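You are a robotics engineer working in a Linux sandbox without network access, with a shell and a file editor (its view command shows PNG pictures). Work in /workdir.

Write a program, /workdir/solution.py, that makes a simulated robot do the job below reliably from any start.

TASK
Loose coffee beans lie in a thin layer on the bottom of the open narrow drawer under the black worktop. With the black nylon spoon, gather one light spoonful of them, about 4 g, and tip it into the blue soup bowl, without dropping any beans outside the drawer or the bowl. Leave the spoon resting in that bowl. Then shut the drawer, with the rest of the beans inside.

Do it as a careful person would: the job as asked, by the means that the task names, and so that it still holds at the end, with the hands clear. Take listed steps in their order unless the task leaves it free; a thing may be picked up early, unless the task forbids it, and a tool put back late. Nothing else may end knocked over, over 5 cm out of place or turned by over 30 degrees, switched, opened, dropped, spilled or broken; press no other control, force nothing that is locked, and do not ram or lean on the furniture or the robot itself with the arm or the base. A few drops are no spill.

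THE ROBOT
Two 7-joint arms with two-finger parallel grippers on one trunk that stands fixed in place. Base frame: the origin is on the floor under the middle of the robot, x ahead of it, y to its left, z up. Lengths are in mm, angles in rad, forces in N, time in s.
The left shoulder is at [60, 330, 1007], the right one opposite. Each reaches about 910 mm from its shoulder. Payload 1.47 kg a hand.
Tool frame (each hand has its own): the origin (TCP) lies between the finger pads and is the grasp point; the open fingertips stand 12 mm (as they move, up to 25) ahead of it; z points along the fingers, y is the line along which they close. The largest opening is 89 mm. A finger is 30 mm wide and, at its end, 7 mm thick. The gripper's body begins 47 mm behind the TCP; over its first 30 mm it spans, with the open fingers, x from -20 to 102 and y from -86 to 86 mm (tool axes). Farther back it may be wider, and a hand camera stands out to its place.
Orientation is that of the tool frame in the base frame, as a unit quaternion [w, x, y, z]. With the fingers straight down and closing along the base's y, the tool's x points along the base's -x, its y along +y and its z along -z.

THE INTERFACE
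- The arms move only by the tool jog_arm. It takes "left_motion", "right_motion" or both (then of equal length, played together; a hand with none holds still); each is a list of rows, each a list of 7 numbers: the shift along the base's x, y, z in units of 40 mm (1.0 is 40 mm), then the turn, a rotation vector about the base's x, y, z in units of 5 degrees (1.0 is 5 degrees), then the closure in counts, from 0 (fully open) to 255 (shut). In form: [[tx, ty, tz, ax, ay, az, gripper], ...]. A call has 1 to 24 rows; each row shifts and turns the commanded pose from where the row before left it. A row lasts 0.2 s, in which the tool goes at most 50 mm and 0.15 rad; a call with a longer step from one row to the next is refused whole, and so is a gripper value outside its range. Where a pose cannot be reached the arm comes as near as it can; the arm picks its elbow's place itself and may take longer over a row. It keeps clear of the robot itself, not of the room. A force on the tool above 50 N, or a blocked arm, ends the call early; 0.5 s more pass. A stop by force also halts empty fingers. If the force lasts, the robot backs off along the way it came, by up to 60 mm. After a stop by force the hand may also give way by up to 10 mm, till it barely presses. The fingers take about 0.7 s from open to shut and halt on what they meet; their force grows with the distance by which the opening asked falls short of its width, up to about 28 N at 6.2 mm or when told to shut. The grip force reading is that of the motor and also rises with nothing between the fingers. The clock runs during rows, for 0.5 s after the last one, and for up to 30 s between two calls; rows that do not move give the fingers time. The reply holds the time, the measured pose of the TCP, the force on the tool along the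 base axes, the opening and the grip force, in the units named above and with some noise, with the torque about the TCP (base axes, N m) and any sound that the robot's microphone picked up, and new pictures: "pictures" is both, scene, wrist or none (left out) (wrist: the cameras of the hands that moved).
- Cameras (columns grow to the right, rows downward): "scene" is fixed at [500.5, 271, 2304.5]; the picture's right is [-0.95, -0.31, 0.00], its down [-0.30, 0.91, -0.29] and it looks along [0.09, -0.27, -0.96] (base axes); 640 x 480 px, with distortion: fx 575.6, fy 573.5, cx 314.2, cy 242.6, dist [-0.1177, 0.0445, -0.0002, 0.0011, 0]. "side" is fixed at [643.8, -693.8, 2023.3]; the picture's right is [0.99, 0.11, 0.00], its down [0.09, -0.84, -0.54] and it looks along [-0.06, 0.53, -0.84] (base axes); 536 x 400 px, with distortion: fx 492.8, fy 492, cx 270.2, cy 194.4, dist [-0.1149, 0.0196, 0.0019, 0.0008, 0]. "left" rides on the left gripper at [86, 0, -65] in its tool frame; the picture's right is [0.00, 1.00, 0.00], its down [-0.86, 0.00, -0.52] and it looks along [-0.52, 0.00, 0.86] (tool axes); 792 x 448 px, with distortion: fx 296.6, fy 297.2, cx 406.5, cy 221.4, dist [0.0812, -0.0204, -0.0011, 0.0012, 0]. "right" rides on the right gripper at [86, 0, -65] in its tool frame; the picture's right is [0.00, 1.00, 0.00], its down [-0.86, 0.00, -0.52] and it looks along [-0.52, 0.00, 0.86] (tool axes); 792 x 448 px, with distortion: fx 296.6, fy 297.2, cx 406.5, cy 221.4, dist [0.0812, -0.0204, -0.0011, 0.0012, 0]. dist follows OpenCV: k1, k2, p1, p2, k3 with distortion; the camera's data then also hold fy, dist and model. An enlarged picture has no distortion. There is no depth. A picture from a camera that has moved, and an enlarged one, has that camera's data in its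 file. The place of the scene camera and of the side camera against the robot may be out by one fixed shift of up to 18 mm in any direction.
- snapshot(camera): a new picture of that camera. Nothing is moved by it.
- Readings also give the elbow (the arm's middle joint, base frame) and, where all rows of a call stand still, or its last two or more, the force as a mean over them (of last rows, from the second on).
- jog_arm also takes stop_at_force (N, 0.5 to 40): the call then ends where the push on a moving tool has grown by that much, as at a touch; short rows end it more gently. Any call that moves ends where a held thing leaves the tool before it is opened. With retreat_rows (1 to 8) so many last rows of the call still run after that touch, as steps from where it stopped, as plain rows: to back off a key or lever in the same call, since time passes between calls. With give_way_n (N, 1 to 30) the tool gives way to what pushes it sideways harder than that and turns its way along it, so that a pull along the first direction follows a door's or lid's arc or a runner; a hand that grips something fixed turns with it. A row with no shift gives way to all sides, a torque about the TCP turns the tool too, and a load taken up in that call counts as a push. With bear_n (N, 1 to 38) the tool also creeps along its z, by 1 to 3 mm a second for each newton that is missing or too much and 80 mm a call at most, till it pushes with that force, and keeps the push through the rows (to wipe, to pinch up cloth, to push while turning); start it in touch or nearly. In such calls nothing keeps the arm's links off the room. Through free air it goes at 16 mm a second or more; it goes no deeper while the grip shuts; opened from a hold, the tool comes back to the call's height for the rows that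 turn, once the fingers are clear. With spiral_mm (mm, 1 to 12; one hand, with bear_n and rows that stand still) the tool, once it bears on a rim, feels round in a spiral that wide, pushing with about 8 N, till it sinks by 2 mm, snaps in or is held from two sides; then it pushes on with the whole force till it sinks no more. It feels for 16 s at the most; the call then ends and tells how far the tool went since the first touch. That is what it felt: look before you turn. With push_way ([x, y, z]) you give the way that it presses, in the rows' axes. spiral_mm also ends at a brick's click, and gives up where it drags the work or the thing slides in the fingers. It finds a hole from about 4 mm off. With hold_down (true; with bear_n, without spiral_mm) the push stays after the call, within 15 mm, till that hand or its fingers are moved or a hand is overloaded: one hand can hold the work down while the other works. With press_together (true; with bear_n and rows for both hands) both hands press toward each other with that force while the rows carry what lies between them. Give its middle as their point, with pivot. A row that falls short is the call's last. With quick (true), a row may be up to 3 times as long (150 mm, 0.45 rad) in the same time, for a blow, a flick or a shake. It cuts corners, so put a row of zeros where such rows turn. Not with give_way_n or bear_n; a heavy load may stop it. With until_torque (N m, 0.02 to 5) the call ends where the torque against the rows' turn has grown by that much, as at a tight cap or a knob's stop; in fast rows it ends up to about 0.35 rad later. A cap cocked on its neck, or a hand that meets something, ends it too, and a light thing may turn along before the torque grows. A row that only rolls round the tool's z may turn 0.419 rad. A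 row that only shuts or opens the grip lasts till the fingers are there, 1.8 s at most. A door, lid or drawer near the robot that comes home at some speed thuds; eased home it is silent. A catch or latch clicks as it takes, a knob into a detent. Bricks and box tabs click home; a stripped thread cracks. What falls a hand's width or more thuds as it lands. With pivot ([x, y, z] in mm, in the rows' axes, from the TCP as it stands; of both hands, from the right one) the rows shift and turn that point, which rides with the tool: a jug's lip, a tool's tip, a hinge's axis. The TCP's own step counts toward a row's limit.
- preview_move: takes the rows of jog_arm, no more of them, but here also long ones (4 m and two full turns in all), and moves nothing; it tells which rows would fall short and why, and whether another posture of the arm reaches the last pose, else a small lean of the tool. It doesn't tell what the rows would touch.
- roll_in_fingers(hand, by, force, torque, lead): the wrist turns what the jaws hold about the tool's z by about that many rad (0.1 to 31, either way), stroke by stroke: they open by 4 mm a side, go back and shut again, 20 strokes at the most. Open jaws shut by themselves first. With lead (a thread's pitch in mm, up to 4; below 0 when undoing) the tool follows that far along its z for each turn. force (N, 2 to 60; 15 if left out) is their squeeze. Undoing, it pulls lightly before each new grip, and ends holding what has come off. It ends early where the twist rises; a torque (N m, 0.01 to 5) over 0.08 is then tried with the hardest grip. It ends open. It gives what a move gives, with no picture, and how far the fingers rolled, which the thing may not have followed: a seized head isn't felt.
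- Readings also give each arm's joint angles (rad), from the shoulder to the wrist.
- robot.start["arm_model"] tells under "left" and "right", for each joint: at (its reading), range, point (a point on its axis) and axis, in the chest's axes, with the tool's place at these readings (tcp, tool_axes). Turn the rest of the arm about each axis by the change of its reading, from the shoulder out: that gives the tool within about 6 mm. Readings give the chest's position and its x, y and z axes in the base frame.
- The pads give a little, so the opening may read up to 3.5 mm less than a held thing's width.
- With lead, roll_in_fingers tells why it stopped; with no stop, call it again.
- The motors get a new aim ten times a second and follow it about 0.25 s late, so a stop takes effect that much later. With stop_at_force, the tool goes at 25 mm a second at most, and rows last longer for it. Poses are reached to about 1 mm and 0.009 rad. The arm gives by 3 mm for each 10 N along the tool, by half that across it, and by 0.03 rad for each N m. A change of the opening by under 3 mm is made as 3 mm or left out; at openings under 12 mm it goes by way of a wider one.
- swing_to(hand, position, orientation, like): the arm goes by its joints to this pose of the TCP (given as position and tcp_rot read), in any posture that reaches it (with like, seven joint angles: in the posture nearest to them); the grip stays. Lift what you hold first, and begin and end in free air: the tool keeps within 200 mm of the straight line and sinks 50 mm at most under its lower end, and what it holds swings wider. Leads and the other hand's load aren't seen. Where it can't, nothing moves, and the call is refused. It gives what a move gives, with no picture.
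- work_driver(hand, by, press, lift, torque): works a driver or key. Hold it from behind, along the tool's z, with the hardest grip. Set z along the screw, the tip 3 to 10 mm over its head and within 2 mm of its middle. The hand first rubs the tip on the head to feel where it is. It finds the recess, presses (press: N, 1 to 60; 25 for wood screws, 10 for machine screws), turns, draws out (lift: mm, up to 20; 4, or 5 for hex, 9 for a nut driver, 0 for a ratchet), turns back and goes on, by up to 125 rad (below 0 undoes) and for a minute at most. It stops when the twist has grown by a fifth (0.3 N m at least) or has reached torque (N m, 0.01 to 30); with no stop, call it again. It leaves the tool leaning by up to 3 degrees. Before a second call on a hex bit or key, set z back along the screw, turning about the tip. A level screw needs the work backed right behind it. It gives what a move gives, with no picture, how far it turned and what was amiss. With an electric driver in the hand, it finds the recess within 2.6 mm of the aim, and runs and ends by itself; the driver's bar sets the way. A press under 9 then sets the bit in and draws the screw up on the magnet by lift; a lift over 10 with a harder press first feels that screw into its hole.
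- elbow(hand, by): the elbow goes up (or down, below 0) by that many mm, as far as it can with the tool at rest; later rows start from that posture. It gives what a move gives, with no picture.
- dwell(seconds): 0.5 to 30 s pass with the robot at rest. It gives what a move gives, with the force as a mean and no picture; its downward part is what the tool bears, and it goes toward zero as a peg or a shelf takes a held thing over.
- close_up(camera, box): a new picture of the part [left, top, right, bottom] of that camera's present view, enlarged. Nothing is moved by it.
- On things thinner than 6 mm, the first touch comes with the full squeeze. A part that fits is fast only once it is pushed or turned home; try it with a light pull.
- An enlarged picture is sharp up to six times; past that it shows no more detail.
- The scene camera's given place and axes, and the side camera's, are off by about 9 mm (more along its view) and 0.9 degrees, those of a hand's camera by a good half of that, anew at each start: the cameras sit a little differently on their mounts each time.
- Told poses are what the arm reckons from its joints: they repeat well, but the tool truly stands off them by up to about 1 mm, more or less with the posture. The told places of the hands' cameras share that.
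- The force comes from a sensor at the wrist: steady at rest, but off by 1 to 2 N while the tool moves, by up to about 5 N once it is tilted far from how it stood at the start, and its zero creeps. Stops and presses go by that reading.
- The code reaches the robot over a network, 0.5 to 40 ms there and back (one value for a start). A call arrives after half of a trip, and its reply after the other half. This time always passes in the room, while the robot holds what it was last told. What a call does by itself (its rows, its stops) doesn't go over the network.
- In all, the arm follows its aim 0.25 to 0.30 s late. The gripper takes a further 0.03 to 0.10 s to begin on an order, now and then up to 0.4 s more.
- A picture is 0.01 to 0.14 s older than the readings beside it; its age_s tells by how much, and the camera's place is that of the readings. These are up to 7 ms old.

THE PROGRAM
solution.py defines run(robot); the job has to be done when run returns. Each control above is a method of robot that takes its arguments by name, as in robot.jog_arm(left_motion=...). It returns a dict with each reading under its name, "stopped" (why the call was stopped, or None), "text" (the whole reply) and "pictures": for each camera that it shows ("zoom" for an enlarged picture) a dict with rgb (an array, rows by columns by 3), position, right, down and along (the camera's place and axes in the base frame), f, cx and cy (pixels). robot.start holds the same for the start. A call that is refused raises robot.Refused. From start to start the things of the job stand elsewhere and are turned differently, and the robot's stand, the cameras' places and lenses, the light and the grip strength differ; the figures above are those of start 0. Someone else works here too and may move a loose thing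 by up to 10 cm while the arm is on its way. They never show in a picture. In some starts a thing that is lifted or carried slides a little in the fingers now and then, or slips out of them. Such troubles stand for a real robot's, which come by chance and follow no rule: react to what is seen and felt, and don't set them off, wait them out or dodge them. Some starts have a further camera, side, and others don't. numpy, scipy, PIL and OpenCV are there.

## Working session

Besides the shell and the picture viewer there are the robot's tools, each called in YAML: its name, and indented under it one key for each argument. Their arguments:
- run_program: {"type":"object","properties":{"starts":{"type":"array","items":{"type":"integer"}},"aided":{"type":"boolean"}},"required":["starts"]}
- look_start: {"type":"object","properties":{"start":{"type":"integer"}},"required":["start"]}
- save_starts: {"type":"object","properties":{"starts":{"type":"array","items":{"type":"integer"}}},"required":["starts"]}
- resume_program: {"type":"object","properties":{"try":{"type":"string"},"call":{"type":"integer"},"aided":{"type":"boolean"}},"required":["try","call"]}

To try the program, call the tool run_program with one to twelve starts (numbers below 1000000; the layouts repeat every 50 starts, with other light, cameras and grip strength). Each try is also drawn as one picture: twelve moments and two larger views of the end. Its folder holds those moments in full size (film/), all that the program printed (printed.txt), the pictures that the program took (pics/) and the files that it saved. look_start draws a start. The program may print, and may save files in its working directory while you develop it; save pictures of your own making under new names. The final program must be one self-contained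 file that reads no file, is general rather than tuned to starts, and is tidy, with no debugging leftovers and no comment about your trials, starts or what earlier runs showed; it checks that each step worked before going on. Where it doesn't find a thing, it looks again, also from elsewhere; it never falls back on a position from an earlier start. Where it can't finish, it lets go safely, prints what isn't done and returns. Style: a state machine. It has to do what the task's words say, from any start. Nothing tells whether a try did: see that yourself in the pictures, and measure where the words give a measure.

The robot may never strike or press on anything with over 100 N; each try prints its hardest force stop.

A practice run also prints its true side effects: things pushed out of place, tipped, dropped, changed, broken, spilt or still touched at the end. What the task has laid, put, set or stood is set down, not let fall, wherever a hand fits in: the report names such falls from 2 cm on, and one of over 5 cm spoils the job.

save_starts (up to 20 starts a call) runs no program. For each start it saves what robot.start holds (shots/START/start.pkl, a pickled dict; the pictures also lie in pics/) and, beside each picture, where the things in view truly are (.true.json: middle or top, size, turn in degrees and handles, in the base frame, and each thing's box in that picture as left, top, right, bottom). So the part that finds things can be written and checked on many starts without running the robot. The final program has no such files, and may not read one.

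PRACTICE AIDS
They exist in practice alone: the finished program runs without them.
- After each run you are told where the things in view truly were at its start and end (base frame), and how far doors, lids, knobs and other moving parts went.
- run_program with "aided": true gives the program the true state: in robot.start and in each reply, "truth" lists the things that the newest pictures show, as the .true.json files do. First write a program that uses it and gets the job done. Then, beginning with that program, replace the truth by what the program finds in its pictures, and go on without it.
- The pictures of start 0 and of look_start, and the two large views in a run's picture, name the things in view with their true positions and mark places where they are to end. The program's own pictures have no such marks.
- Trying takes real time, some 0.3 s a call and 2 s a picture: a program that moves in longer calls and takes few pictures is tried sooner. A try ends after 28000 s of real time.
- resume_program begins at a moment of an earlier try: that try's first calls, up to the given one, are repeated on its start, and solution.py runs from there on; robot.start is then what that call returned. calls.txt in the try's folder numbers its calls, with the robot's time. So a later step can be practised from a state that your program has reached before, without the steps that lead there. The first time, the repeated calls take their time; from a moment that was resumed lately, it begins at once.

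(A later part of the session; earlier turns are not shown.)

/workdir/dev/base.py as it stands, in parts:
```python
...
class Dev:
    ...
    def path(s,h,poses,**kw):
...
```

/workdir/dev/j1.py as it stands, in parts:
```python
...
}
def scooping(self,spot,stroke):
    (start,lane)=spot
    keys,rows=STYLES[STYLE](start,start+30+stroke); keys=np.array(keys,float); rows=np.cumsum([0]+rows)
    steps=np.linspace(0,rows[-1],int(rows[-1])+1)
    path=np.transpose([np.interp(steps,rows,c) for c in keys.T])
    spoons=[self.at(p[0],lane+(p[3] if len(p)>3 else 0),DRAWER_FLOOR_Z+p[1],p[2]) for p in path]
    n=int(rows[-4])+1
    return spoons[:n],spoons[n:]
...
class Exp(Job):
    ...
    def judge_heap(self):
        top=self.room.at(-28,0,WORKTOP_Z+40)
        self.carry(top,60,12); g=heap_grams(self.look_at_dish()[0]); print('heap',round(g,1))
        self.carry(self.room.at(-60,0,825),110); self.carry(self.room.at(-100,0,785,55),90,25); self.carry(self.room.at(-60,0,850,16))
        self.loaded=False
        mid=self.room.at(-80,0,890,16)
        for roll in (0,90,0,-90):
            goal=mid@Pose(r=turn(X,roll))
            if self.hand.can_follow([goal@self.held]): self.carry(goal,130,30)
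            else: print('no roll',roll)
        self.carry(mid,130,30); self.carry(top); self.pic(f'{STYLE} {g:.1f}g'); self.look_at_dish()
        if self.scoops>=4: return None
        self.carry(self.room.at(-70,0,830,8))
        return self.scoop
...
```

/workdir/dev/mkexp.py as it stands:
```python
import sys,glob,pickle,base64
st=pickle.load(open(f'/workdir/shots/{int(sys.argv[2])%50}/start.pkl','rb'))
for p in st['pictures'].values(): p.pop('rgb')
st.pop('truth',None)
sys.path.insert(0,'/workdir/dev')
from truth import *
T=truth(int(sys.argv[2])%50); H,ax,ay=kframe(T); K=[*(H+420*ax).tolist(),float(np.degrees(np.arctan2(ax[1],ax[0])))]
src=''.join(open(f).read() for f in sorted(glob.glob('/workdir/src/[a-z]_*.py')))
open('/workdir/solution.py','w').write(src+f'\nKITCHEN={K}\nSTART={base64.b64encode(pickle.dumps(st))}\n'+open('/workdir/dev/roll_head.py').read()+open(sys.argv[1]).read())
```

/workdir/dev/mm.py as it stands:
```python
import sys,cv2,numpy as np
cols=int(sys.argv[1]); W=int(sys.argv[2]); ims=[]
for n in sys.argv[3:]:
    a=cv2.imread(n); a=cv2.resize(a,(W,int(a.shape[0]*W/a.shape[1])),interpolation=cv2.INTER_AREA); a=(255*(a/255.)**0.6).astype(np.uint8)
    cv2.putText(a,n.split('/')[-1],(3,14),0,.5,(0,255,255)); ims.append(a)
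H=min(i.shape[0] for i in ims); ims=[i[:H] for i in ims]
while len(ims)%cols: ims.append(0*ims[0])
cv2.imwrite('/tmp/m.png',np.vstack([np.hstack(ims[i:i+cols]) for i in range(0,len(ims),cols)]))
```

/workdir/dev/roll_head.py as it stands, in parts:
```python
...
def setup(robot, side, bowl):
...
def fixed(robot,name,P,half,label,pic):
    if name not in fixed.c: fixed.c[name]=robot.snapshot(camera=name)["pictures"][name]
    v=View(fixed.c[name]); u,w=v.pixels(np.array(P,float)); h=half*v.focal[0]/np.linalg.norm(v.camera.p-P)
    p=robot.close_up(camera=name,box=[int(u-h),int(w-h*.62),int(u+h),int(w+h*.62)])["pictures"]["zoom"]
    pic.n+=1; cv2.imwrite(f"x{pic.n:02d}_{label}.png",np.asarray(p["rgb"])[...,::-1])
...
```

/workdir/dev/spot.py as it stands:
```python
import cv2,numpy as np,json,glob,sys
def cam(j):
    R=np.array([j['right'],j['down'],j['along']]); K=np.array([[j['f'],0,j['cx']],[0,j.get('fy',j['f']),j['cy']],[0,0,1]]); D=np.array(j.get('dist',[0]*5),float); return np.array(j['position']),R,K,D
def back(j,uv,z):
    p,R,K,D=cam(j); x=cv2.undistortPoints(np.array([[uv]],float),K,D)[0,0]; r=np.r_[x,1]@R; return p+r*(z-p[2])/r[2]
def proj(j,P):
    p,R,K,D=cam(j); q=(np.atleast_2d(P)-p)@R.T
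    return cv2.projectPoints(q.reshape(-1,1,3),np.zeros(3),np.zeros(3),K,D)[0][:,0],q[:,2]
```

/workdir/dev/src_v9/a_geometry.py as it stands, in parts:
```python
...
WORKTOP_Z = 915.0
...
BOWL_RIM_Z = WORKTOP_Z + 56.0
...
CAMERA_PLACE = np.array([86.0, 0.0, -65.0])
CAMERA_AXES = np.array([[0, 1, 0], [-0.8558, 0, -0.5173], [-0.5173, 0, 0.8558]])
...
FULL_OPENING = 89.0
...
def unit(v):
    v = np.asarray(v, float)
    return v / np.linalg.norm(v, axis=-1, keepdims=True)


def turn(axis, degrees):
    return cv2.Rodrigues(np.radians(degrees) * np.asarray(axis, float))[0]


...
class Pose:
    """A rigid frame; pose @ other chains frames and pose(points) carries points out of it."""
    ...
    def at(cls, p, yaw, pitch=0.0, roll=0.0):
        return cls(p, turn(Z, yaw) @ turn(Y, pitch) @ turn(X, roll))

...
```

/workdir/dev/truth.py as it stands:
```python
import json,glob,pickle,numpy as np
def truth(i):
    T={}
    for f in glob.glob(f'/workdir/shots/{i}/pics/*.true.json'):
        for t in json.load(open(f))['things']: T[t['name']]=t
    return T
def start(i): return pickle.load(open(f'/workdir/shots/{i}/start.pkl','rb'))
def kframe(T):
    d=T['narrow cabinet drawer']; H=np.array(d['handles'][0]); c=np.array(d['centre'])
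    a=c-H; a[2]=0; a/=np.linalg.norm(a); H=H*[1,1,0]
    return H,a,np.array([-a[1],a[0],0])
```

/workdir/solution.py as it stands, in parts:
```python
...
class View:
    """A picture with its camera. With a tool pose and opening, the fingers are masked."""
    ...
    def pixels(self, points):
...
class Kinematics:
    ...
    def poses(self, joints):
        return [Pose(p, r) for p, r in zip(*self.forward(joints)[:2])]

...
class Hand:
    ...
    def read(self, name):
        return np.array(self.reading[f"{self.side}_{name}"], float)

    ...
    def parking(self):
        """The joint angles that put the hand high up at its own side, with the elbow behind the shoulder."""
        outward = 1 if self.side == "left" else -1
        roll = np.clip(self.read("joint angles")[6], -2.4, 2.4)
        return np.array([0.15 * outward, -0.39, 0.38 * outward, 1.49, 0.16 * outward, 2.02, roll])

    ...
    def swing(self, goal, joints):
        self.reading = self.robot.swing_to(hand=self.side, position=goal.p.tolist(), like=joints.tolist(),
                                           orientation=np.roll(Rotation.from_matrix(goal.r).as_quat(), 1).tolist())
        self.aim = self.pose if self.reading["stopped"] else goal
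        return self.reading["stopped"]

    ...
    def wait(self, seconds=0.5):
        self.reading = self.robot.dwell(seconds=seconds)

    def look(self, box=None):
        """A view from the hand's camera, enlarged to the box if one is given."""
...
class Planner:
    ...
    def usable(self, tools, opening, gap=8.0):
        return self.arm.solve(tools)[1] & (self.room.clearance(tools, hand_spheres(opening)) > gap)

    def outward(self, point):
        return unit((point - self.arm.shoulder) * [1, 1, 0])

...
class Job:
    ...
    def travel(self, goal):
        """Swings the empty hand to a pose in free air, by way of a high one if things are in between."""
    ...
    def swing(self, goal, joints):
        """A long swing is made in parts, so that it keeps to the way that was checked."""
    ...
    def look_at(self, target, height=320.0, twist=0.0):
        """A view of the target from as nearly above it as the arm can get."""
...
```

resume_program:
  try: "runs/107_start797535"
  call: 61

```text
start 797535: the program ran to its end; ended at 122 s after 0 calls; force stops 0; side effects: spilled 4 ml or g; pan spoon is still touched; something was spilt; picture: runs/112_start797535/film.png
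truly, at the start (base frame, mm): nylon spoon middle [875.0, 362.0, 919.0], turned 21.0 degrees; narrow cabinet drawer middle [414.0, -145.0, 767.0], slid to 420.0 (shut 0.0, open 430.0); soup bowl middle [766.0, 36.0, 943.0], turned 9.0 degrees
truly, at the end (base frame, mm): nylon spoon middle [673.0, 74.0, 1011.0], turned -112.0 degrees; narrow cabinet drawer middle [414.0, -145.0, 767.0], slid to 420.0 (shut 0.0, open 430.0); soup bowl middle [766.0, 36.0, 943.0], turned 9.0 degrees; dishwasher cycle button middle [571.0, 140.0, 812.0], slid to -0.0 (shut 0.0, open 2.0); dishwasher start button middle [575.0, 76.0, 805.0], slid to -0.0 (shut 0.0, open 2.0); dishwasher dry button middle [573.0, 110.0, 805.0], slid to -0.0 (shut 0.0, open 2.0); sea salt canister middle [975.0, -28.0, 1023.0], turned -129.0 degrees; cooking spray can middle [986.0, -125.0, 1021.0], turned -127.0 degrees; spray can cap middle [986.0, -125.0, 1144.0], turned -127.0 degrees; peppercorn jar middle [1056.0, -39.0, 985.0], turned -87.0 degrees
truly, parts that move: narrow cabinet drawer slides from 0 (shut) to 430 (open) mm: 420 at the start, 420 to 420 on the way, 420 at the end; dishwasher cycle button slides from 0 (shut) to 2 (open) mm: -0 at the start, -0 to -0 on the way, -0 at the end; dishwasher dry button slides from 0 (shut) to 2 (open) mm: -0 at the start, -0 to -0 on the way, -0 at the end; dishwasher start button slides from 0 (shut) to 2 (open) mm: -0 at the start, -0 to -0 on the way, -0 at the end; front left burner knob turns from 0 (shut) to 200 (open) degrees: 0 at the start, 0 to 0 on the way, 0 at the end; foil box lid turns from 0 (shut) to 130 (open) degrees: 58 at the start, 58 to 58 on the way, 58 at the end; sign slider slides from 0 (shut) to 88 (open) mm: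 -0 at the start, -0 to -0 on the way, -0 at the end; back left burner knob turns from 0 (shut) to 200 (open) degrees: 0 at the start, 0 to 0 on the way, 0 at the end
```

resume_program:
  try: "runs/107_start138528"
  call: 85

```text
start 138528: the program ran to its end; ended at 165 s after 0 calls; force stops 0; side effects: spilled 4 ml or g; pan spoon is still touched; something was spilt; picture: runs/113_start138528/film.png
truly, at the start (base frame, mm): nylon spoon middle [748.0, 231.0, 919.0], turned 161.0 degrees; narrow cabinet drawer middle [393.0, -223.0, 767.0], slid to 420.0 (shut 0.0, open 430.0); soup bowl middle [740.0, -83.0, 943.0], turned 172.0 degrees
truly, at the end (base frame, mm): nylon spoon middle [655.0, -30.0, 1012.0], turned -121.0 degrees; narrow cabinet drawer middle [393.0, -223.0, 767.0], slid to 420.0 (shut 0.0, open 430.0); soup bowl middle [740.0, -83.0, 943.0], turned 172.0 degrees; dishwasher cycle button middle [581.0, 42.0, 812.0], slid to -0.0 (shut 0.0, open 2.0); dishwasher dry button middle [580.0, 12.0, 805.0], slid to -0.0 (shut 0.0, open 2.0); dishwasher start button middle [578.0, -22.0, 805.0], slid to -0.0 (shut 0.0, open 2.0); sea salt canister middle [964.0, -169.0, 1023.0], turned -135.0 degrees; cooking spray can middle [964.0, -267.0, 1021.0], turned -133.0 degrees; spray can cap middle [964.0, -267.0, 1144.0], turned -133.0 degrees
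truly, parts that move: narrow cabinet drawer slides from 0 (shut) to 430 (open) mm: 420 at the start, 420 to 420 on the way, 420 at the end; dishwasher cycle button slides from 0 (shut) to 2 (open) mm: -0 at the start, -0 to -0 on the way, -0 at the end; dishwasher dry button slides from 0 (shut) to 2 (open) mm: -0 at the start, -0 to -0 on the way, -0 at the end; dishwasher start button slides from 0 (shut) to 2 (open) mm: -0 at the start, -0 to -0 on the way, -0 at the end; front left burner knob turns from 0 (shut) to 200 (open) degrees: 0 at the start, 0 to 0 on the way, 0 at the end; sign slider slides from 0 (shut) to 88 (open) mm: -0 at the start, -0 to -0 on the way, -0 at the end; back left burner knob turns from 0 (shut) to 200 (open) degrees: 0 at the start, 0 to 0 on the way, 0 at the end
```

resume_program:
  try: "runs/107_start900611"
  call: 58

```text
start 900611: the program ran to its end; ended at 114 s after 0 calls; force stops 0; side effects: spilled 3 ml or g; pan spoon is still touched; something was spilt; picture: runs/114_start900611/film.png
truly, at the start (base frame, mm): nylon spoon middle [688.0, 131.0, 919.0], turned -173.0 degrees; narrow cabinet drawer middle [419.0, -128.0, 767.0], slid to 420.0 (shut 0.0, open 430.0); soup bowl middle [715.0, -181.0, 943.0], turned -163.0 degrees; dishwasher cycle button middle [587.0, 151.0, 812.0], slid to -0.0 (shut 0.0, open 2.0)
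truly, at the end (base frame, mm): nylon spoon middle [636.0, -119.0, 1010.0], turned -128.0 degrees; narrow cabinet drawer middle [419.0, -128.0, 767.0], slid to 420.0 (shut 0.0, open 430.0); soup bowl middle [715.0, -181.0, 943.0], turned -163.0 degrees; dishwasher start button middle [589.0, 87.0, 805.0], slid to -0.0 (shut 0.0, open 2.0); dishwasher dry button middle [588.0, 121.0, 805.0], slid to -0.0 (shut 0.0, open 2.0); dishwasher cycle button middle [587.0, 151.0, 812.0], slid to -0.0 (shut 0.0, open 2.0); sea salt canister middle [985.0, -32.0, 1023.0], turned -131.0 degrees; cooking spray can middle [992.0, -129.0, 1021.0], turned -129.0 degrees; oil bottle middle [982.0, -224.0, 1021.0], turned -79.0 degrees; spray can cap middle [992.0, -129.0, 1144.0], turned -129.0 degrees; lid middle [982.0, -224.0, 1121.0], turned -79.0 degrees; front left burner knob middle [583.0, -464.0, 842.0], turned to 0.0 degrees (shut 0.0, open 200.0)
truly, parts that move: narrow cabinet drawer slides from 0 (shut) to 430 (open) mm: 420 at the start, 420 to 420 on the way, 420 at the end; dishwasher cycle button slides from 0 (shut) to 2 (open) mm: -0 at the start, -0 to -0 on the way, -0 at the end; dishwasher start button slides from 0 (shut) to 2 (open) mm: -0 at the start, -0 to -0 on the way, -0 at the end; dishwasher dry button slides from 0 (shut) to 2 (open) mm: -0 at the start, -0 to -0 on the way, -0 at the end; front left burner knob turns from 0 (shut) to 200 (open) degrees: 0 at the start, 0 to 0 on the way, 0 at the end; foil box lid turns from 0 (shut) to 130 (open) degrees: 58 at the start, 58 to 58 on the way, 58 at the end; sign slider slides from 0 (shut) to 88 (open) mm: -0 at the start, -0 to -0 on the way, -0 at the end; back left burner knob turns from 0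 (shut) to 200 (open) degrees: 0 at the start, 0 to 0 on the way, 0 at the end
```

resume_program:
  try: "runs/107_start898519"
  call: 80

```text
start 898519: the program ran to its end; ended at 150 s after 0 calls; force stops 0; side effects: spilled 4 ml or g; pan spoon is still touched; something was spilt; picture: runs/115_start898519/film.png
truly, at the start (base frame, mm): nylon spoon middle [696.0, 6.0, 919.0], turned 151.0 degrees; narrow cabinet drawer middle [388.0, -190.0, 767.0], slid to 420.0 (shut 0.0, open 430.0); soup bowl middle [707.0, -136.0, 943.0], turned -43.0 degrees; dishwasher cycle button middle [560.0, 86.0, 812.0], slid to -0.0 (shut 0.0, open 2.0); dishwasher dry button middle [560.0, 56.0, 805.0], slid to -0.0 (shut 0.0, open 2.0); dishwasher start button middle [561.0, 22.0, 805.0], slid to -0.0 (shut 0.0, open 2.0)
truly, at the end (base frame, mm): nylon spoon middle [625.0, -76.0, 1012.0], turned -125.0 degrees; narrow cabinet drawer middle [388.0, -190.0, 767.0], slid to 420.0 (shut 0.0, open 430.0); soup bowl middle [707.0, -136.0, 943.0], turned -43.0 degrees; dishwasher start button middle [561.0, 22.0, 805.0], slid to -0.0 (shut 0.0, open 2.0); dishwasher dry button middle [560.0, 56.0, 805.0], slid to -0.0 (shut 0.0, open 2.0); dishwasher cycle button middle [560.0, 86.0, 812.0], slid to -0.0 (shut 0.0, open 2.0); sea salt canister middle [955.0, -102.0, 1023.0], turned -131.0 degrees; cooking spray can middle [961.0, -200.0, 1021.0], turned -129.0 degrees; spray can cap middle [961.0, -200.0, 1144.0], turned -129.0 degrees; oil bottle middle [949.0, -294.0, 1021.0], turned -79.0 degrees; lid middle [949.0, -294.0, 1121.0], turned -79.0 degrees
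truly, parts that move: narrow cabinet drawer slides from 0 (shut) to 430 (open) mm: 420 at the start, 420 to 420 on the way, 420 at the end; dishwasher cycle button slides from 0 (shut) to 2 (open) mm: -0 at the start, -0 to -0 on the way, -0 at the end; dishwasher dry button slides from 0 (shut) to 2 (open) mm: -0 at the start, -0 to -0 on the way, -0 at the end; dishwasher start button slides from 0 (shut) to 2 (open) mm: -0 at the start, -0 to -0 on the way, -0 at the end; front left burner knob turns from 0 (shut) to 200 (open) degrees: 0 at the start, 0 to 0 on the way, 0 at the end; foil box lid turns from 0 (shut) to 130 (open) degrees: 58 at the start, 58 to 58 on the way, 58 at the end; sign slider slides from 0 (shut) to 88 (open) mm: -0 at the start, -0 to -0 on the way, -0 at the end; back left burner knob turns from 0 (shut) to 200 (open) degrees: 0 at the start, 0 to 0 on the way, 0 at the end
```

resume_program:
  try: "runs/107_start639546"
  call: 93

```text
start 639546: the program ran to its end; ended at 189 s after 0 calls; force stops 0; side effects: spilled 4 ml or g; pan spoon is still touched; something was spilt; picture: runs/116_start639546/film.png
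truly, at the start (base frame, mm): nylon spoon middle [736.0, 27.0, 919.0], turned -16.0 degrees; narrow cabinet drawer middle [424.0, -171.0, 767.0], slid to 420.0 (shut 0.0, open 430.0); soup bowl middle [749.0, -210.0, 943.0], turned -34.0 degrees
truly, at the end (base frame, mm): nylon spoon middle [667.0, -146.0, 1011.0], turned -127.0 degrees; narrow cabinet drawer middle [424.0, -171.0, 767.0], slid to 420.0 (shut 0.0, open 430.0); soup bowl middle [749.0, -210.0, 943.0], turned -34.0 degrees; dishwasher start button middle [596.0, 42.0, 805.0], slid to -0.0 (shut 0.0, open 2.0); dishwasher dry button middle [595.0, 76.0, 805.0], slid to -0.0 (shut 0.0, open 2.0); dishwasher cycle button middle [595.0, 106.0, 812.0], slid to -0.0 (shut 0.0, open 2.0); sea salt canister middle [991.0, -80.0, 1023.0], turned -131.0 degrees; cooking spray can middle [997.0, -178.0, 1021.0], turned -129.0 degrees; spray can cap middle [997.0, -178.0, 1144.0], turned -129.0 degrees; oil bottle middle [986.0, -272.0, 1021.0], turned -79.0 degrees; lid middle [986.0, -272.0, 1121.0], turned -79.0 degrees; front left burner knob middle [585.0, -508.0, 842.0], turned to 0.0 degrees (shut 0.0, open 200.0); peppercorn jar middle [1071.0, -95.0, 985.0], turned -89.0 degrees
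truly, parts that move: narrow cabinet drawer slides from 0 (shut) to 430 (open) mm: 420 at the start, 420 to 420 on the way, 420 at the end; dishwasher cycle button slides from 0 (shut) to 2 (open) mm: -0 at the start, -0 to -0 on the way, -0 at the end; dishwasher dry button slides from 0 (shut) to 2 (open) mm: -0 at the start, -0 to -0 on the way, -0 at the end; dishwasher start button slides from 0 (shut) to 2 (open) mm: -0 at the start, -0 to -0 on the way, -0 at the end; front left burner knob turns from 0 (shut) to 200 (open) degrees: 0 at the start, 0 to 0 on the way, 0 at the end; foil box lid turns from 0 (shut) to 130 (open) degrees: 58 at the start, 58 to 58 on the way, 58 at the end; sign slider slides from 0 (shut) to 88 (open) mm: -0 at the start, -0 to -0 on the way, -0 at the end; back left burner knob turns from 0 (shut) to 200 (open) degrees: 0 at the start, 0 to 0 on the way, 0 at the end
```

resume_program:
  try: "runs/107_start118843"
  call: 69

```text
start 118843: the program ran to its end; ended at 126 s after 0 calls; force stops 0; side effects: spilled 4 ml or g; pan spoon is still touched; something was spilt; picture: runs/117_start118843/film.png
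truly, at the start (base frame, mm): nylon spoon middle [617.0, 352.0, 919.0], turned 160.0 degrees; narrow cabinet drawer middle [587.0, -98.0, 767.0], slid to 420.0 (shut 0.0, open 430.0); soup bowl middle [739.0, 239.0, 943.0], turned 132.0 degrees
truly, at the end (base frame, mm): nylon spoon middle [639.0, 252.0, 1010.0], turned -98.0 degrees; narrow cabinet drawer middle [587.0, -98.0, 767.0], slid to 420.0 (shut 0.0, open 430.0); soup bowl middle [739.0, 239.0, 943.0], turned 132.0 degrees; dishwasher cycle button middle [549.0, 225.0, 812.0], slid to -0.0 (shut 0.0, open 2.0); dishwasher start button middle [590.0, 175.0, 805.0], slid to -0.0 (shut 0.0, open 2.0); sea salt canister middle [975.0, 324.0, 1023.0], turned -93.0 degrees; cooking spray can middle [1041.0, 251.0, 1021.0], turned -91.0 degrees
truly, parts that move: narrow cabinet drawer slides from 0 (shut) to 430 (open) mm: 420 at the start, 420 to 420 on the way, 420 at the end; dishwasher cycle button slides from 0 (shut) to 2 (open) mm: -0 at the start, -0 to -0 on the way, -0 at the end; dishwasher dry button slides from 0 (shut) to 2 (open) mm: -0 at the start, -0 to -0 on the way, -0 at the end; dishwasher start button slides from 0 (shut) to 2 (open) mm: -0 at the start, -0 to -0 on the way, -0 at the end; front left burner knob turns from 0 (shut) to 200 (open) degrees: 0 at the start, 0 to 0 on the way, 0 at the end; foil box lid turns from 0 (shut) to 130 (open) degrees: 58 at the start, 58 to 58 on the way, 58 at the end; sign slider slides from 0 (shut) to 88 (open) mm: -0 at the start, -0 to -0 on the way, -0 at the end; back left burner knob turns from 0 (shut) to 200 (open) degrees: 0 at the start, 0 to 0 on the way, 0 at the end
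```

```bash
cd /workdir && cp dev/final_v9.py solution.py && wc -l solution.py
```

```text
1555 solution.py
```

```bash
cd /workdir && grep snapshot runs/107_start900611/calls.txt | tail -1; cat dev/stray.py; cat > dev/n4.py <<'E'
def run(robot):
    K=Pose.at(KITCHEN[:3],KITCHEN[3]); P=K([209,-71,WORKTOP_Z])
    class pic: n=0
    fixed(robot,'left',P,50,'left',pic)
    for c in ('scene','side'):
        try: fixed(robot,c,P,110,c,pic)
        except robot.Refused: pass
E
python3 dev/mkexp.py dev/n4.py 900611
```

```text
78 146.0 s snapshot
"""bean-coloured blobs on the worktop in the hand pictures after the tipping"""
import sys; sys.path.insert(0,'dev')
from spot import *
from truth import truth,kframe
t=[]; n=0
for d in sys.argv[1:]:
    z=sorted(glob.glob(d+'/pics/*_zoom.png'))
    h=sorted(glob.glob(d+'/pics/*_left.png')+glob.glob(d+'/pics/*_right.png'))
    z=[f for f in z if json.load(open(f[:-3]+'json'))['position'][2]<1600]
    if len(z)<5 or h[-1]<z[-1]: continue
    n+=1
    T=truth(int(d.split('start')[-1])%50); H,ax,ay=kframe(T); B=np.array(T['soup bowl']['centre'])
    for f in [f for f in h if f>z[-1]]:
        j=json.load(open(f[:-3]+'json')); p,R,K,D=cam(j)
        im=cv2.imread(f); a=np.log(cv2.GaussianBlur(im.astype(np.float32),(0,0),1.3)+8)
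        uv=np.stack(np.meshgrid(np.arange(im.shape[1]),np.arange(im.shape[0])),-1).astype(np.float32)
        x=cv2.undistortPoints(uv.reshape(-1,1,2),K,D).reshape(*im.shape[:2],2); r=np.dstack([x,np.ones(im.shape[:2])])@R
        P=p+r*((918-p[2])/np.minimum(r[...,2:],-.01)); Q=p+r*((971-p[2])/np.minimum(r[...,2:],-.01))
        kx,ky=(P-H)@ax-420,(P-H)@ay
        ok=(kx>8)&(kx<330+150*(ky>330))&(ky>-130)&(ky<800)&(np.linalg.norm((Q-B)[...,:2],axis=2)>80)
        red=a[...,2]-a[...,1]; yel=a[...,1]-a[...,0]
        s=red-0.5*np.clip(yel-0.1,0,1)
        ring=np.zeros((31,31),np.uint8); cv2.circle(ring,(15,15),12,1,5)
        sc=(s-cv2.dilate(s,ring))*ok
        for k in range(2):
            y,x=np.unravel_index(sc.argmax(),sc.shape); m=sc.max()
            c=cv2.resize(cv2.getRectSubPix(im,(60,60),(float(x),float(y))),(180,180),interpolation=cv2.INTER_CUBIC); c=(255*(c/255.)**.6).astype(np.uint8)
            o=(B-[60,330 if 'left' in f else -330,0])*[1,1,0]; o/=np.linalg.norm(o); e=P[y,x]-B
            cv2.putText(c,d.split('/')[-1].replace('start','')+' %.2f'%m,(2,12),0,.42,(0,255,255))
            cv2.putText(c,'out %d left %d'%(e@o,e@[-o[1],o[0],0]),(2,174),0,.42,(0,255,255)); cv2.putText(c,'k %d %d'%(kx[y,x],ky[y,x]),(2,160),0,.42,(0,255,255)); t.append((m,c))
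            cv2.circle(sc,(int(x),int(y)),10,0,-1)
print(n,'runs')
t=[c for _,c in sorted(t,key=lambda e:-e[0])][:21]
while len(t)%7: t.append(0*t[0])
cv2.imwrite('/tmp/a.png',np.vstack([np.hstack(t[i:i+7]) for i in range(0,len(t),7)]))
```

resume_program:
  try: "runs/107_start900611"
  call: 78

```text
start 900611: the program ran to its end; ended at 146 s after 6 calls; force stops 0; side effects: none; picture: runs/118_start900611/film.png
truly, at the start (base frame, mm): nylon spoon middle [688.0, 131.0, 919.0], turned -173.0 degrees; narrow cabinet drawer middle [419.0, -128.0, 767.0], slid to 420.0 (shut 0.0, open 430.0); soup bowl middle [715.0, -181.0, 943.0], turned -163.0 degrees; dishwasher cycle button middle [587.0, 151.0, 812.0], slid to -0.0 (shut 0.0, open 2.0)
truly, at the end (base frame, mm): nylon spoon middle [678.0, -153.0, 963.0], turned -130.0 degrees; narrow cabinet drawer middle [419.0, -128.0, 767.0], slid to 420.0 (shut 0.0, open 430.0); soup bowl middle [715.0, -181.0, 943.0], turned -163.0 degrees; spray can cap middle [992.0, -129.0, 1144.0], turned -129.0 degrees; lid middle [982.0, -224.0, 1121.0], turned -79.0 degrees; sea salt canister middle [985.0, -32.0, 1023.0], turned -131.0 degrees; cooking spray can middle [992.0, -129.0, 1021.0], turned -129.0 degrees; oil bottle middle [982.0, -224.0, 1021.0], turned -79.0 degrees
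truly, parts that move: narrow cabinet drawer slides from 0 (shut) to 430 (open) mm: 420 at the start, 420 to 420 on the way, 420 at the end; dishwasher cycle button slides from 0 (shut) to 2 (open) mm: -0 at the start, -0 to -0 on the way, -0 at the end; dishwasher start button slides from 0 (shut) to 2 (open) mm: -0 at the start, -0 to -0 on the way, -0 at the end; front left burner knob turns from 0 (shut) to 200 (open) degrees: 0 at the start, 0 to 0 on the way, 0 at the end
```

```bash
cd /workdir && cp dev/final_v9.py solution.py; python3 dev/mm.py 3 420 $(ls -d runs/* | tail -1)/x*.png
```

```text
(no output)
```

View /tmp/m.png

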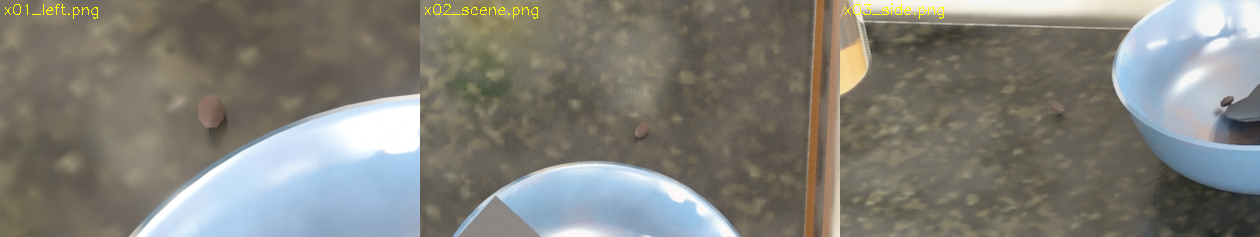

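```bash
cd /workdir && cat > dev/look_under.py <<'E'


def look_under(job, tag=''):
    """Development only: oblique close-ups round the bowl, and close-ups from the fixed cameras."""
    robot, hand, B = job.robot, job.hand, job.room.bowl * [1, 1, 0] + WORKTOP_Z * Z
    def zoom(name, view, P, half, label):
        u, w = view.pixels(P); h = half * view.focal[0] / np.linalg.norm(view.camera.p - P)
        H, W = view.rgb.shape[:2]; u = np.clip(u, h, W - h - 1); w = np.clip(w, h * .75, H - h * .75 - 1)
        p = robot.close_up(camera=name, box=[int(u - h), int(w - h * .75), int(u + h), int(w + h * .75)])["pictures"]["zoom"]
        cv2.imwrite(f"u{tag}_{label}.png", np.asarray(p["rgb"])[..., ::-1])
    out = job.planner.outward(B); target = B + 30 * out + 10 * Z
    for label, angles in (('l', (95, 105, 115, 125, 135)), ('r', (-95, -105, -115, -125, -135))):
        tools = []
        for angle, rise, twist in itertools.product(angles, (170, 200, 240), (0, 40, -40, 80, -80)):
            camera = target + 220 * (turn(Z, angle) @ out) + rise * Z; along = unit(target - camera)
            right = turn(along, twist) @ unit(np.cross(along, Z))
            axes = np.column_stack([right, np.cross(along, right), along]) @ CAMERA_AXES
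            tools.append(Pose(camera - axes @ CAMERA_PLACE, axes))
        for tool in itertools.compress(tools, job.planner.usable(tools, FULL_OPENING, 35.0)):
            try: job.travel(tool)
            except (robot.Refused, Trouble): continue
            hand.wait(); zoom(hand.side, hand.look(), target, 170, label); break
        job.look_at(B - 40 * out + 56 * Z, 280.0)
    job.swing(hand.arm.poses(hand.parking[None])[0], hand.parking); hand.wait()
    for name in ('scene', 'side'):
        try: view = View(robot.snapshot(camera=name)["pictures"][name])
        except robot.Refused: continue
        zoom(name, view, B, 300, name)
E
cat > dev/n5.py <<'E'
def run(robot):
    job,pic=setup(robot,'left',(0,0)); hand=job.hand; job.held=None; hand.closure=0
    v=hand.look()
    job.room.kitchen=min((Pose.at(k[:3],k[3]) for k,b in LAYOUTS),key=lambda k:0)
    hit=v.camera.p+v.camera.r[:,2]*(BOWL_RIM_Z-v.camera.p[2])/v.camera.r[2,2]; hit=hit+40*job.planner.outward(hit)
    k,b=min(LAYOUTS,key=lambda e:np.hypot(*(hit[:2]-e[1])))
    job.room.kitchen=Pose.at(k[:3],k[3]); job.room.bowl=np.array([*b,BOWL_RIM_Z]); print(b,hit.round())
    look_under(job)
E
cat > dev/mkunder.py <<'E'
import sys,os; sys.path.insert(0,'dev')
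from truth import *
L=[]
for s in sys.argv[1:]:
    T=truth(int(s)%50); H,ax,ay=kframe(T); L.append(([*(H+420*ax).tolist(),float(np.degrees(np.arctan2(ax[1],ax[0])))],list(T['soup bowl']['centre'][:2])))
os.system(f'python3 dev/mkexp.py dev/n5.py {sys.argv[1]}')
open('solution.py','a').write(open('dev/look_under.py').read()+f'\nLAYOUTS={L}\n')
E
python3 dev/mkunder.py 535710 544453 510456 928058 797535 138528 900611 898519 639546 118843; for d in runs/107*; do echo -n "${d#*start} $(grep snapshot $d/calls.txt | tail -1 | cut -d' ' -f1); "; done; grep -n "^def turn" -A4 src/a_geometry.py
```

```text
117888 133; 118843 89; 138528 105; 510456 74; 535710 66; 544453 95; 557086 135; 639546 113; 797535 81; 898519 100; 900611 78; 928058 102; 71:def turn(axis, degrees):
72-    return cv2.Rodrigues(np.radians(degrees) * np.asarray(axis, float))[0]
73-
74-
75-def heading(v):
```

resume_program:
  try: "runs/107_start900611"
  call: 78

```text
start 900611: the program ran to its end; ended at 169 s after 25 calls; force stops 0; side effects: none; picture: runs/119_start900611/film.png
truly, at the start (base frame, mm): nylon spoon middle [688.0, 131.0, 919.0], turned -173.0 degrees; narrow cabinet drawer middle [419.0, -128.0, 767.0], slid to 420.0 (shut 0.0, open 430.0); soup bowl middle [715.0, -181.0, 943.0], turned -163.0 degrees; dishwasher cycle button middle [587.0, 151.0, 812.0], slid to -0.0 (shut 0.0, open 2.0)
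truly, at the end (base frame, mm): nylon spoon middle [677.0, -153.0, 963.0], turned -130.0 degrees; narrow cabinet drawer middle [419.0, -128.0, 767.0], slid to 420.0 (shut 0.0, open 430.0); soup bowl middle [715.0, -181.0, 943.0], turned -163.0 degrees
truly, parts that move: narrow cabinet drawer slides from 0 (shut) to 430 (open) mm: 420 at the start, 420 to 420 on the way, 420 at the end; dishwasher cycle button slides from 0 (shut) to 2 (open) mm: -0 at the start, -0 to -0 on the way, -0 at the end; foil box lid turns from 0 (shut) to 130 (open) degrees: 58 at the start, 58 to 58 on the way, 58 at the end; front left burner knob turns from 0 (shut) to 200 (open) degrees: 0 at the start, 0 to 0 on the way, 0 at the end; back left burner knob turns from 0 (shut) to 200 (open) degrees: 0 at the start, 0 to 0 on the way, 0 at the end
[ 721.16198848 -181.6833357   126.18781884]
[715.0, -181.0] [ 715. -181.  971.]
```

```bash
cd /workdir && python3 dev/mm.py 2 600 $(ls -d runs/* | tail -1)/u*.png; file $(ls -d runs/* | tail -1)/u*.png | cut -c1-80
```

```text
bash: file: command not found
```

View /tmp/m.png

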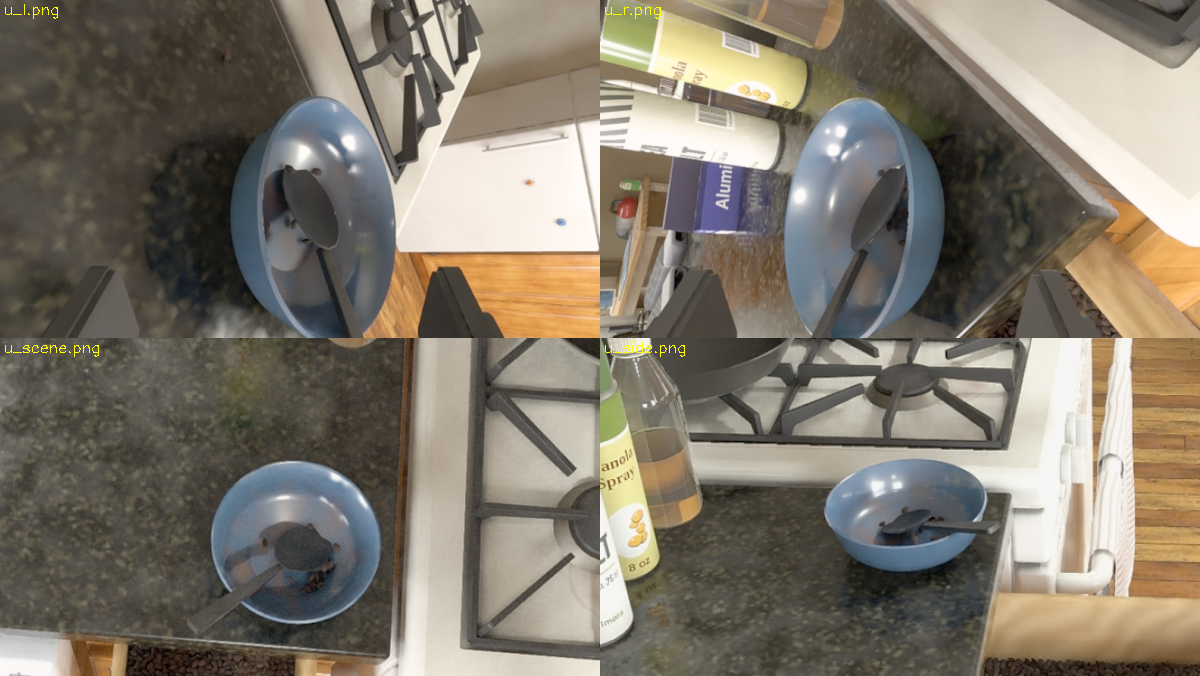

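```bash
cd /workdir && sed -n '68,74p' runs/107_start900611/calls.txt | tr '\n' ';'; cat > solution.py <<'E'
import cv2, numpy as np
def run(robot):
    p=robot.close_up(camera='left',box=[280,0,530,150])["pictures"]["zoom"]; cv2.imwrite("x01.png",np.asarray(p["rgb"])[...,::-1])
E
```

```text
68 133.2 s close_up;69 133.7 s preview_move;70 135.7 s jog_arm;71 137.7 s jog_arm;72 138.9 s jog_arm;73 140.5 s jog_arm;74 142.3 s jog_arm;
```

resume_program:
  try: "runs/107_start900611"
  call: 71

```text
start 900611: the program ran to its end; ended at 138 s after 1 calls; force stops 0; side effects: pan spoon is still touched; picture: runs/120_start900611/film.png
truly, at the start (base frame, mm): nylon spoon middle [688.0, 131.0, 919.0], turned -173.0 degrees; narrow cabinet drawer middle [419.0, -128.0, 767.0], slid to 420.0 (shut 0.0, open 430.0); soup bowl middle [715.0, -181.0, 943.0], turned -163.0 degrees; dishwasher cycle button middle [587.0, 151.0, 812.0], slid to -0.0 (shut 0.0, open 2.0)
truly, at the end (base frame, mm): nylon spoon middle [665.0, -142.0, 972.0], turned -129.0 degrees; narrow cabinet drawer middle [419.0, -128.0, 767.0], slid to 420.0 (shut 0.0, open 430.0); soup bowl middle [715.0, -181.0, 943.0], turned -163.0 degrees; cooking spray can middle [992.0, -129.0, 1021.0], turned -129.0 degrees; sea salt canister middle [985.0, -32.0, 1023.0], turned -131.0 degrees; oil bottle middle [982.0, -224.0, 1021.0], turned -79.0 degrees; lid middle [982.0, -224.0, 1121.0], turned -79.0 degrees; spray can cap middle [992.0, -129.0, 1144.0], turned -129.0 degrees; front left burner knob middle [583.0, -464.0, 842.0], turned to 0.0 degrees (shut 0.0, open 200.0); peppercorn jar middle [1065.0, -46.0, 985.0], turned -89.0 degrees
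truly, parts that move: narrow cabinet drawer slides from 0 (shut) to 430 (open) mm: 420 at the start, 420 to 420 on the way, 420 at the end; dishwasher cycle button slides from 0 (shut) to 2 (open) mm: -0 at the start, -0 to -0 on the way, -0 at the end; dishwasher start button slides from 0 (shut) to 2 (open) mm: -0 at the start, -0 to -0 on the way, -0 at the end; front left burner knob turns from 0 (shut) to 200 (open) degrees: 0 at the start, 0 to 0 on the way, 0 at the end
```

resume_program:
  try: "runs/107_start900611"
  call: 72

```text
start 900611: the program ran to its end; ended at 139 s after 1 calls; force stops 0; side effects: none; picture: runs/121_start900611/film.png
truly, at the start (base frame, mm): nylon spoon middle [688.0, 131.0, 919.0], turned -173.0 degrees; narrow cabinet drawer middle [419.0, -128.0, 767.0], slid to 420.0 (shut 0.0, open 430.0); soup bowl middle [715.0, -181.0, 943.0], turned -163.0 degrees; dishwasher cycle button middle [587.0, 151.0, 812.0], slid to -0.0 (shut 0.0, open 2.0)
truly, at the end (base frame, mm): nylon spoon middle [678.0, -153.0, 963.0], turned -126.0 degrees; narrow cabinet drawer middle [419.0, -128.0, 767.0], slid to 420.0 (shut 0.0, open 430.0); soup bowl middle [715.0, -181.0, 943.0], turned -163.0 degrees; cooking spray can middle [992.0, -129.0, 1021.0], turned -129.0 degrees; sea salt canister middle [985.0, -32.0, 1023.0], turned -131.0 degrees; oil bottle middle [982.0, -224.0, 1021.0], turned -79.0 degrees; lid middle [982.0, -224.0, 1121.0], turned -79.0 degrees; spray can cap middle [992.0, -129.0, 1144.0], turned -129.0 degrees; front left burner knob middle [583.0, -464.0, 842.0], turned to 0.0 degrees (shut 0.0, open 200.0); peppercorn jar middle [1065.0, -46.0, 985.0], turned -89.0 degrees
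truly, parts that move: narrow cabinet drawer slides from 0 (shut) to 430 (open) mm: 420 at the start, 420 to 420 on the way, 420 at the end; dishwasher cycle button slides from 0 (shut) to 2 (open) mm: -0 at the start, -0 to -0 on the way, -0 at the end; front left burner knob turns from 0 (shut) to 200 (open) degrees: 0 at the start, 0 to 0 on the way, 0 at the end
```

resume_program:
  try: "runs/102_start744134"
  call: 106

```text
start 744134: the program ran to its end; ended at 202 s after 1 calls; force stops 0; side effects: pan spoon is still touched; picture: runs/122_start744134/film.png
truly, at the start (base frame, mm): nylon spoon middle [781.0, 290.0, 919.0], turned 149.0 degrees; narrow cabinet drawer middle [410.0, -173.0, 767.0], slid to 420.0 (shut 0.0, open 430.0); soup bowl middle [785.0, -126.0, 943.0], turned 46.0 degrees
truly, at the end (base frame, mm): nylon spoon middle [731.0, -93.0, 971.0], turned -123.0 degrees; narrow cabinet drawer middle [410.0, -173.0, 767.0], slid to 420.0 (shut 0.0, open 430.0); soup bowl middle [785.0, -126.0, 943.0], turned 46.0 degrees; dishwasher start button middle [598.0, 26.0, 805.0], slid to -0.0 (shut 0.0, open 2.0); dishwasher dry button middle [600.0, 60.0, 805.0], slid to -0.0 (shut 0.0, open 2.0); dishwasher cycle button middle [602.0, 90.0, 812.0], slid to -0.0 (shut 0.0, open 2.0); sea salt canister middle [982.0, -126.0, 1023.0], turned -136.0 degrees; cooking spray can middle [981.0, -224.0, 1021.0], turned -134.0 degrees; spray can cap middle [981.0, -224.0, 1144.0], turned -134.0 degrees; oil bottle middle [963.0, -317.0, 1021.0], turned -84.0 degrees; peppercorn jar middle [1061.0, -147.0, 985.0], turned -94.0 degrees; lid middle [963.0, -317.0, 1121.0], turned -84.0 degrees; foil box middle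 [1121.0, -35.0, 941.0], turned -41.0 degrees; foil box lid middle [1129.0, -25.0, 990.0], turned to 58.0 degrees (shut 0.0, open 130.0); foil roll middle [1124.0, -32.0, 936.0], turned -41.0 degrees
truly, parts that move: narrow cabinet drawer slides from 0 (shut) to 430 (open) mm: 420 at the start, 420 to 420 on the way, 420 at the end; dishwasher cycle button slides from 0 (shut) to 2 (open) mm: -0 at the start, -0 to -0 on the way, -0 at the end; dishwasher dry button slides from 0 (shut) to 2 (open) mm: -0 at the start, -0 to -0 on the way, -0 at the end; dishwasher start button slides from 0 (shut) to 2 (open) mm: -0 at the start, -0 to -0 on the way, -0 at the end; front left burner knob turns from 0 (shut) to 200 (open) degrees: 0 at the start, 0 to 0 on the way, 0 at the end; foil box lid turns from 0 (shut) to 130 (open) degrees: 58 at the start, 58 to 58 on the way, 58 at the end; sign slider slides from 0 (shut) to 88 (open) mm: -0 at the start, -0 to -0 on the way, -0 at the end; back left burner knob turns from 0 (shut) to 200 (open) degrees: 0 at the start, 0 to 0 on the way, 0 at the end
```

resume_program:
  try: "runs/102_start744134"
  call: 107

```text
start 744134: the program ran to its end; ended at 203 s after 1 calls; force stops 0; side effects: none; picture: runs/123_start744134/film.png
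truly, at the start (base frame, mm): nylon spoon middle [781.0, 290.0, 919.0], turned 149.0 degrees; narrow cabinet drawer middle [410.0, -173.0, 767.0], slid to 420.0 (shut 0.0, open 430.0); soup bowl middle [785.0, -126.0, 943.0], turned 46.0 degrees
truly, at the end (base frame, mm): nylon spoon middle [743.0, -101.0, 963.0], turned -127.0 degrees; narrow cabinet drawer middle [410.0, -173.0, 767.0], slid to 420.0 (shut 0.0, open 430.0); soup bowl middle [785.0, -126.0, 943.0], turned 46.0 degrees; sea salt canister middle [982.0, -126.0, 1023.0], turned -136.0 degrees; cooking spray can middle [981.0, -224.0, 1021.0], turned -134.0 degrees; spray can cap middle [981.0, -224.0, 1144.0], turned -134.0 degrees; oil bottle middle [963.0, -317.0, 1021.0], turned -84.0 degrees; peppercorn jar middle [1061.0, -147.0, 985.0], turned -94.0 degrees; lid middle [963.0, -317.0, 1121.0], turned -84.0 degrees; foil box middle [1121.0, -35.0, 941.0], turned -41.0 degrees; foil box lid middle [1129.0, -25.0, 990.0], turned to 58.0 degrees (shut 0.0, open 130.0); foil roll middle [1124.0, -32.0, 936.0], turned -41.0 degrees
truly, parts that move: narrow cabinet drawer slides from 0 (shut) to 430 (open) mm: 420 at the start, 420 to 420 on the way, 420 at the end; foil box lid turns from 0 (shut) to 130 (open) degrees: 58 at the start, 58 to 58 on the way, 58 at the end
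```

```bash
cd /workdir && cp dev/final_v9.py solution.py; python3 dev/mm.py 4 390 $(for d in $(ls -d runs/* | tail -4); do echo $d/x01.png; done)
```

```text
(no output)
```

View /tmp/m.png

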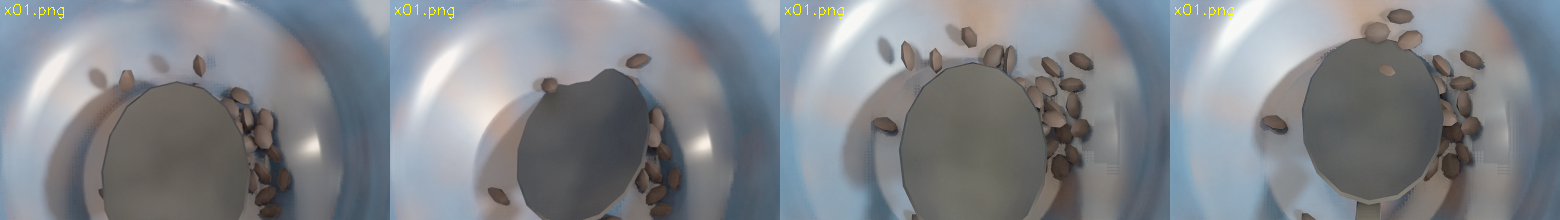

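```bash
cd /workdir && cat dev/mkj.py; python3 - <<'E'
s=open('dev/j1.py').read()
if "'C':" not in s:
    s=s.replace("}\ndef scooping"," 'C':lambda s,e:([[s-35,30,48],[s-25,24,48],[s+25,0,48],[e,0,48],[e-5,1,24],[e-7,8,12],[min(e,-35),70,4]],[3,18,(e-s-25)/4,10,8,9]),\n}\ndef scooping").replace("self.scoops>=4","self.scoops>=3")
open('dev/j1.py','w').write(s)
E
(cat dev/final_v9.py; echo "STYLE='C'"; cat dev/j1.py) > solution.py
```

```text
import sys,glob
src=''.join(open(f).read() for f in sorted(glob.glob('/workdir/src/[a-z]_*.py')))
open('/workdir/solution.py','w').write(src+'\n'+sys.argv[2]+'\n'+open(sys.argv[1]).read())
```

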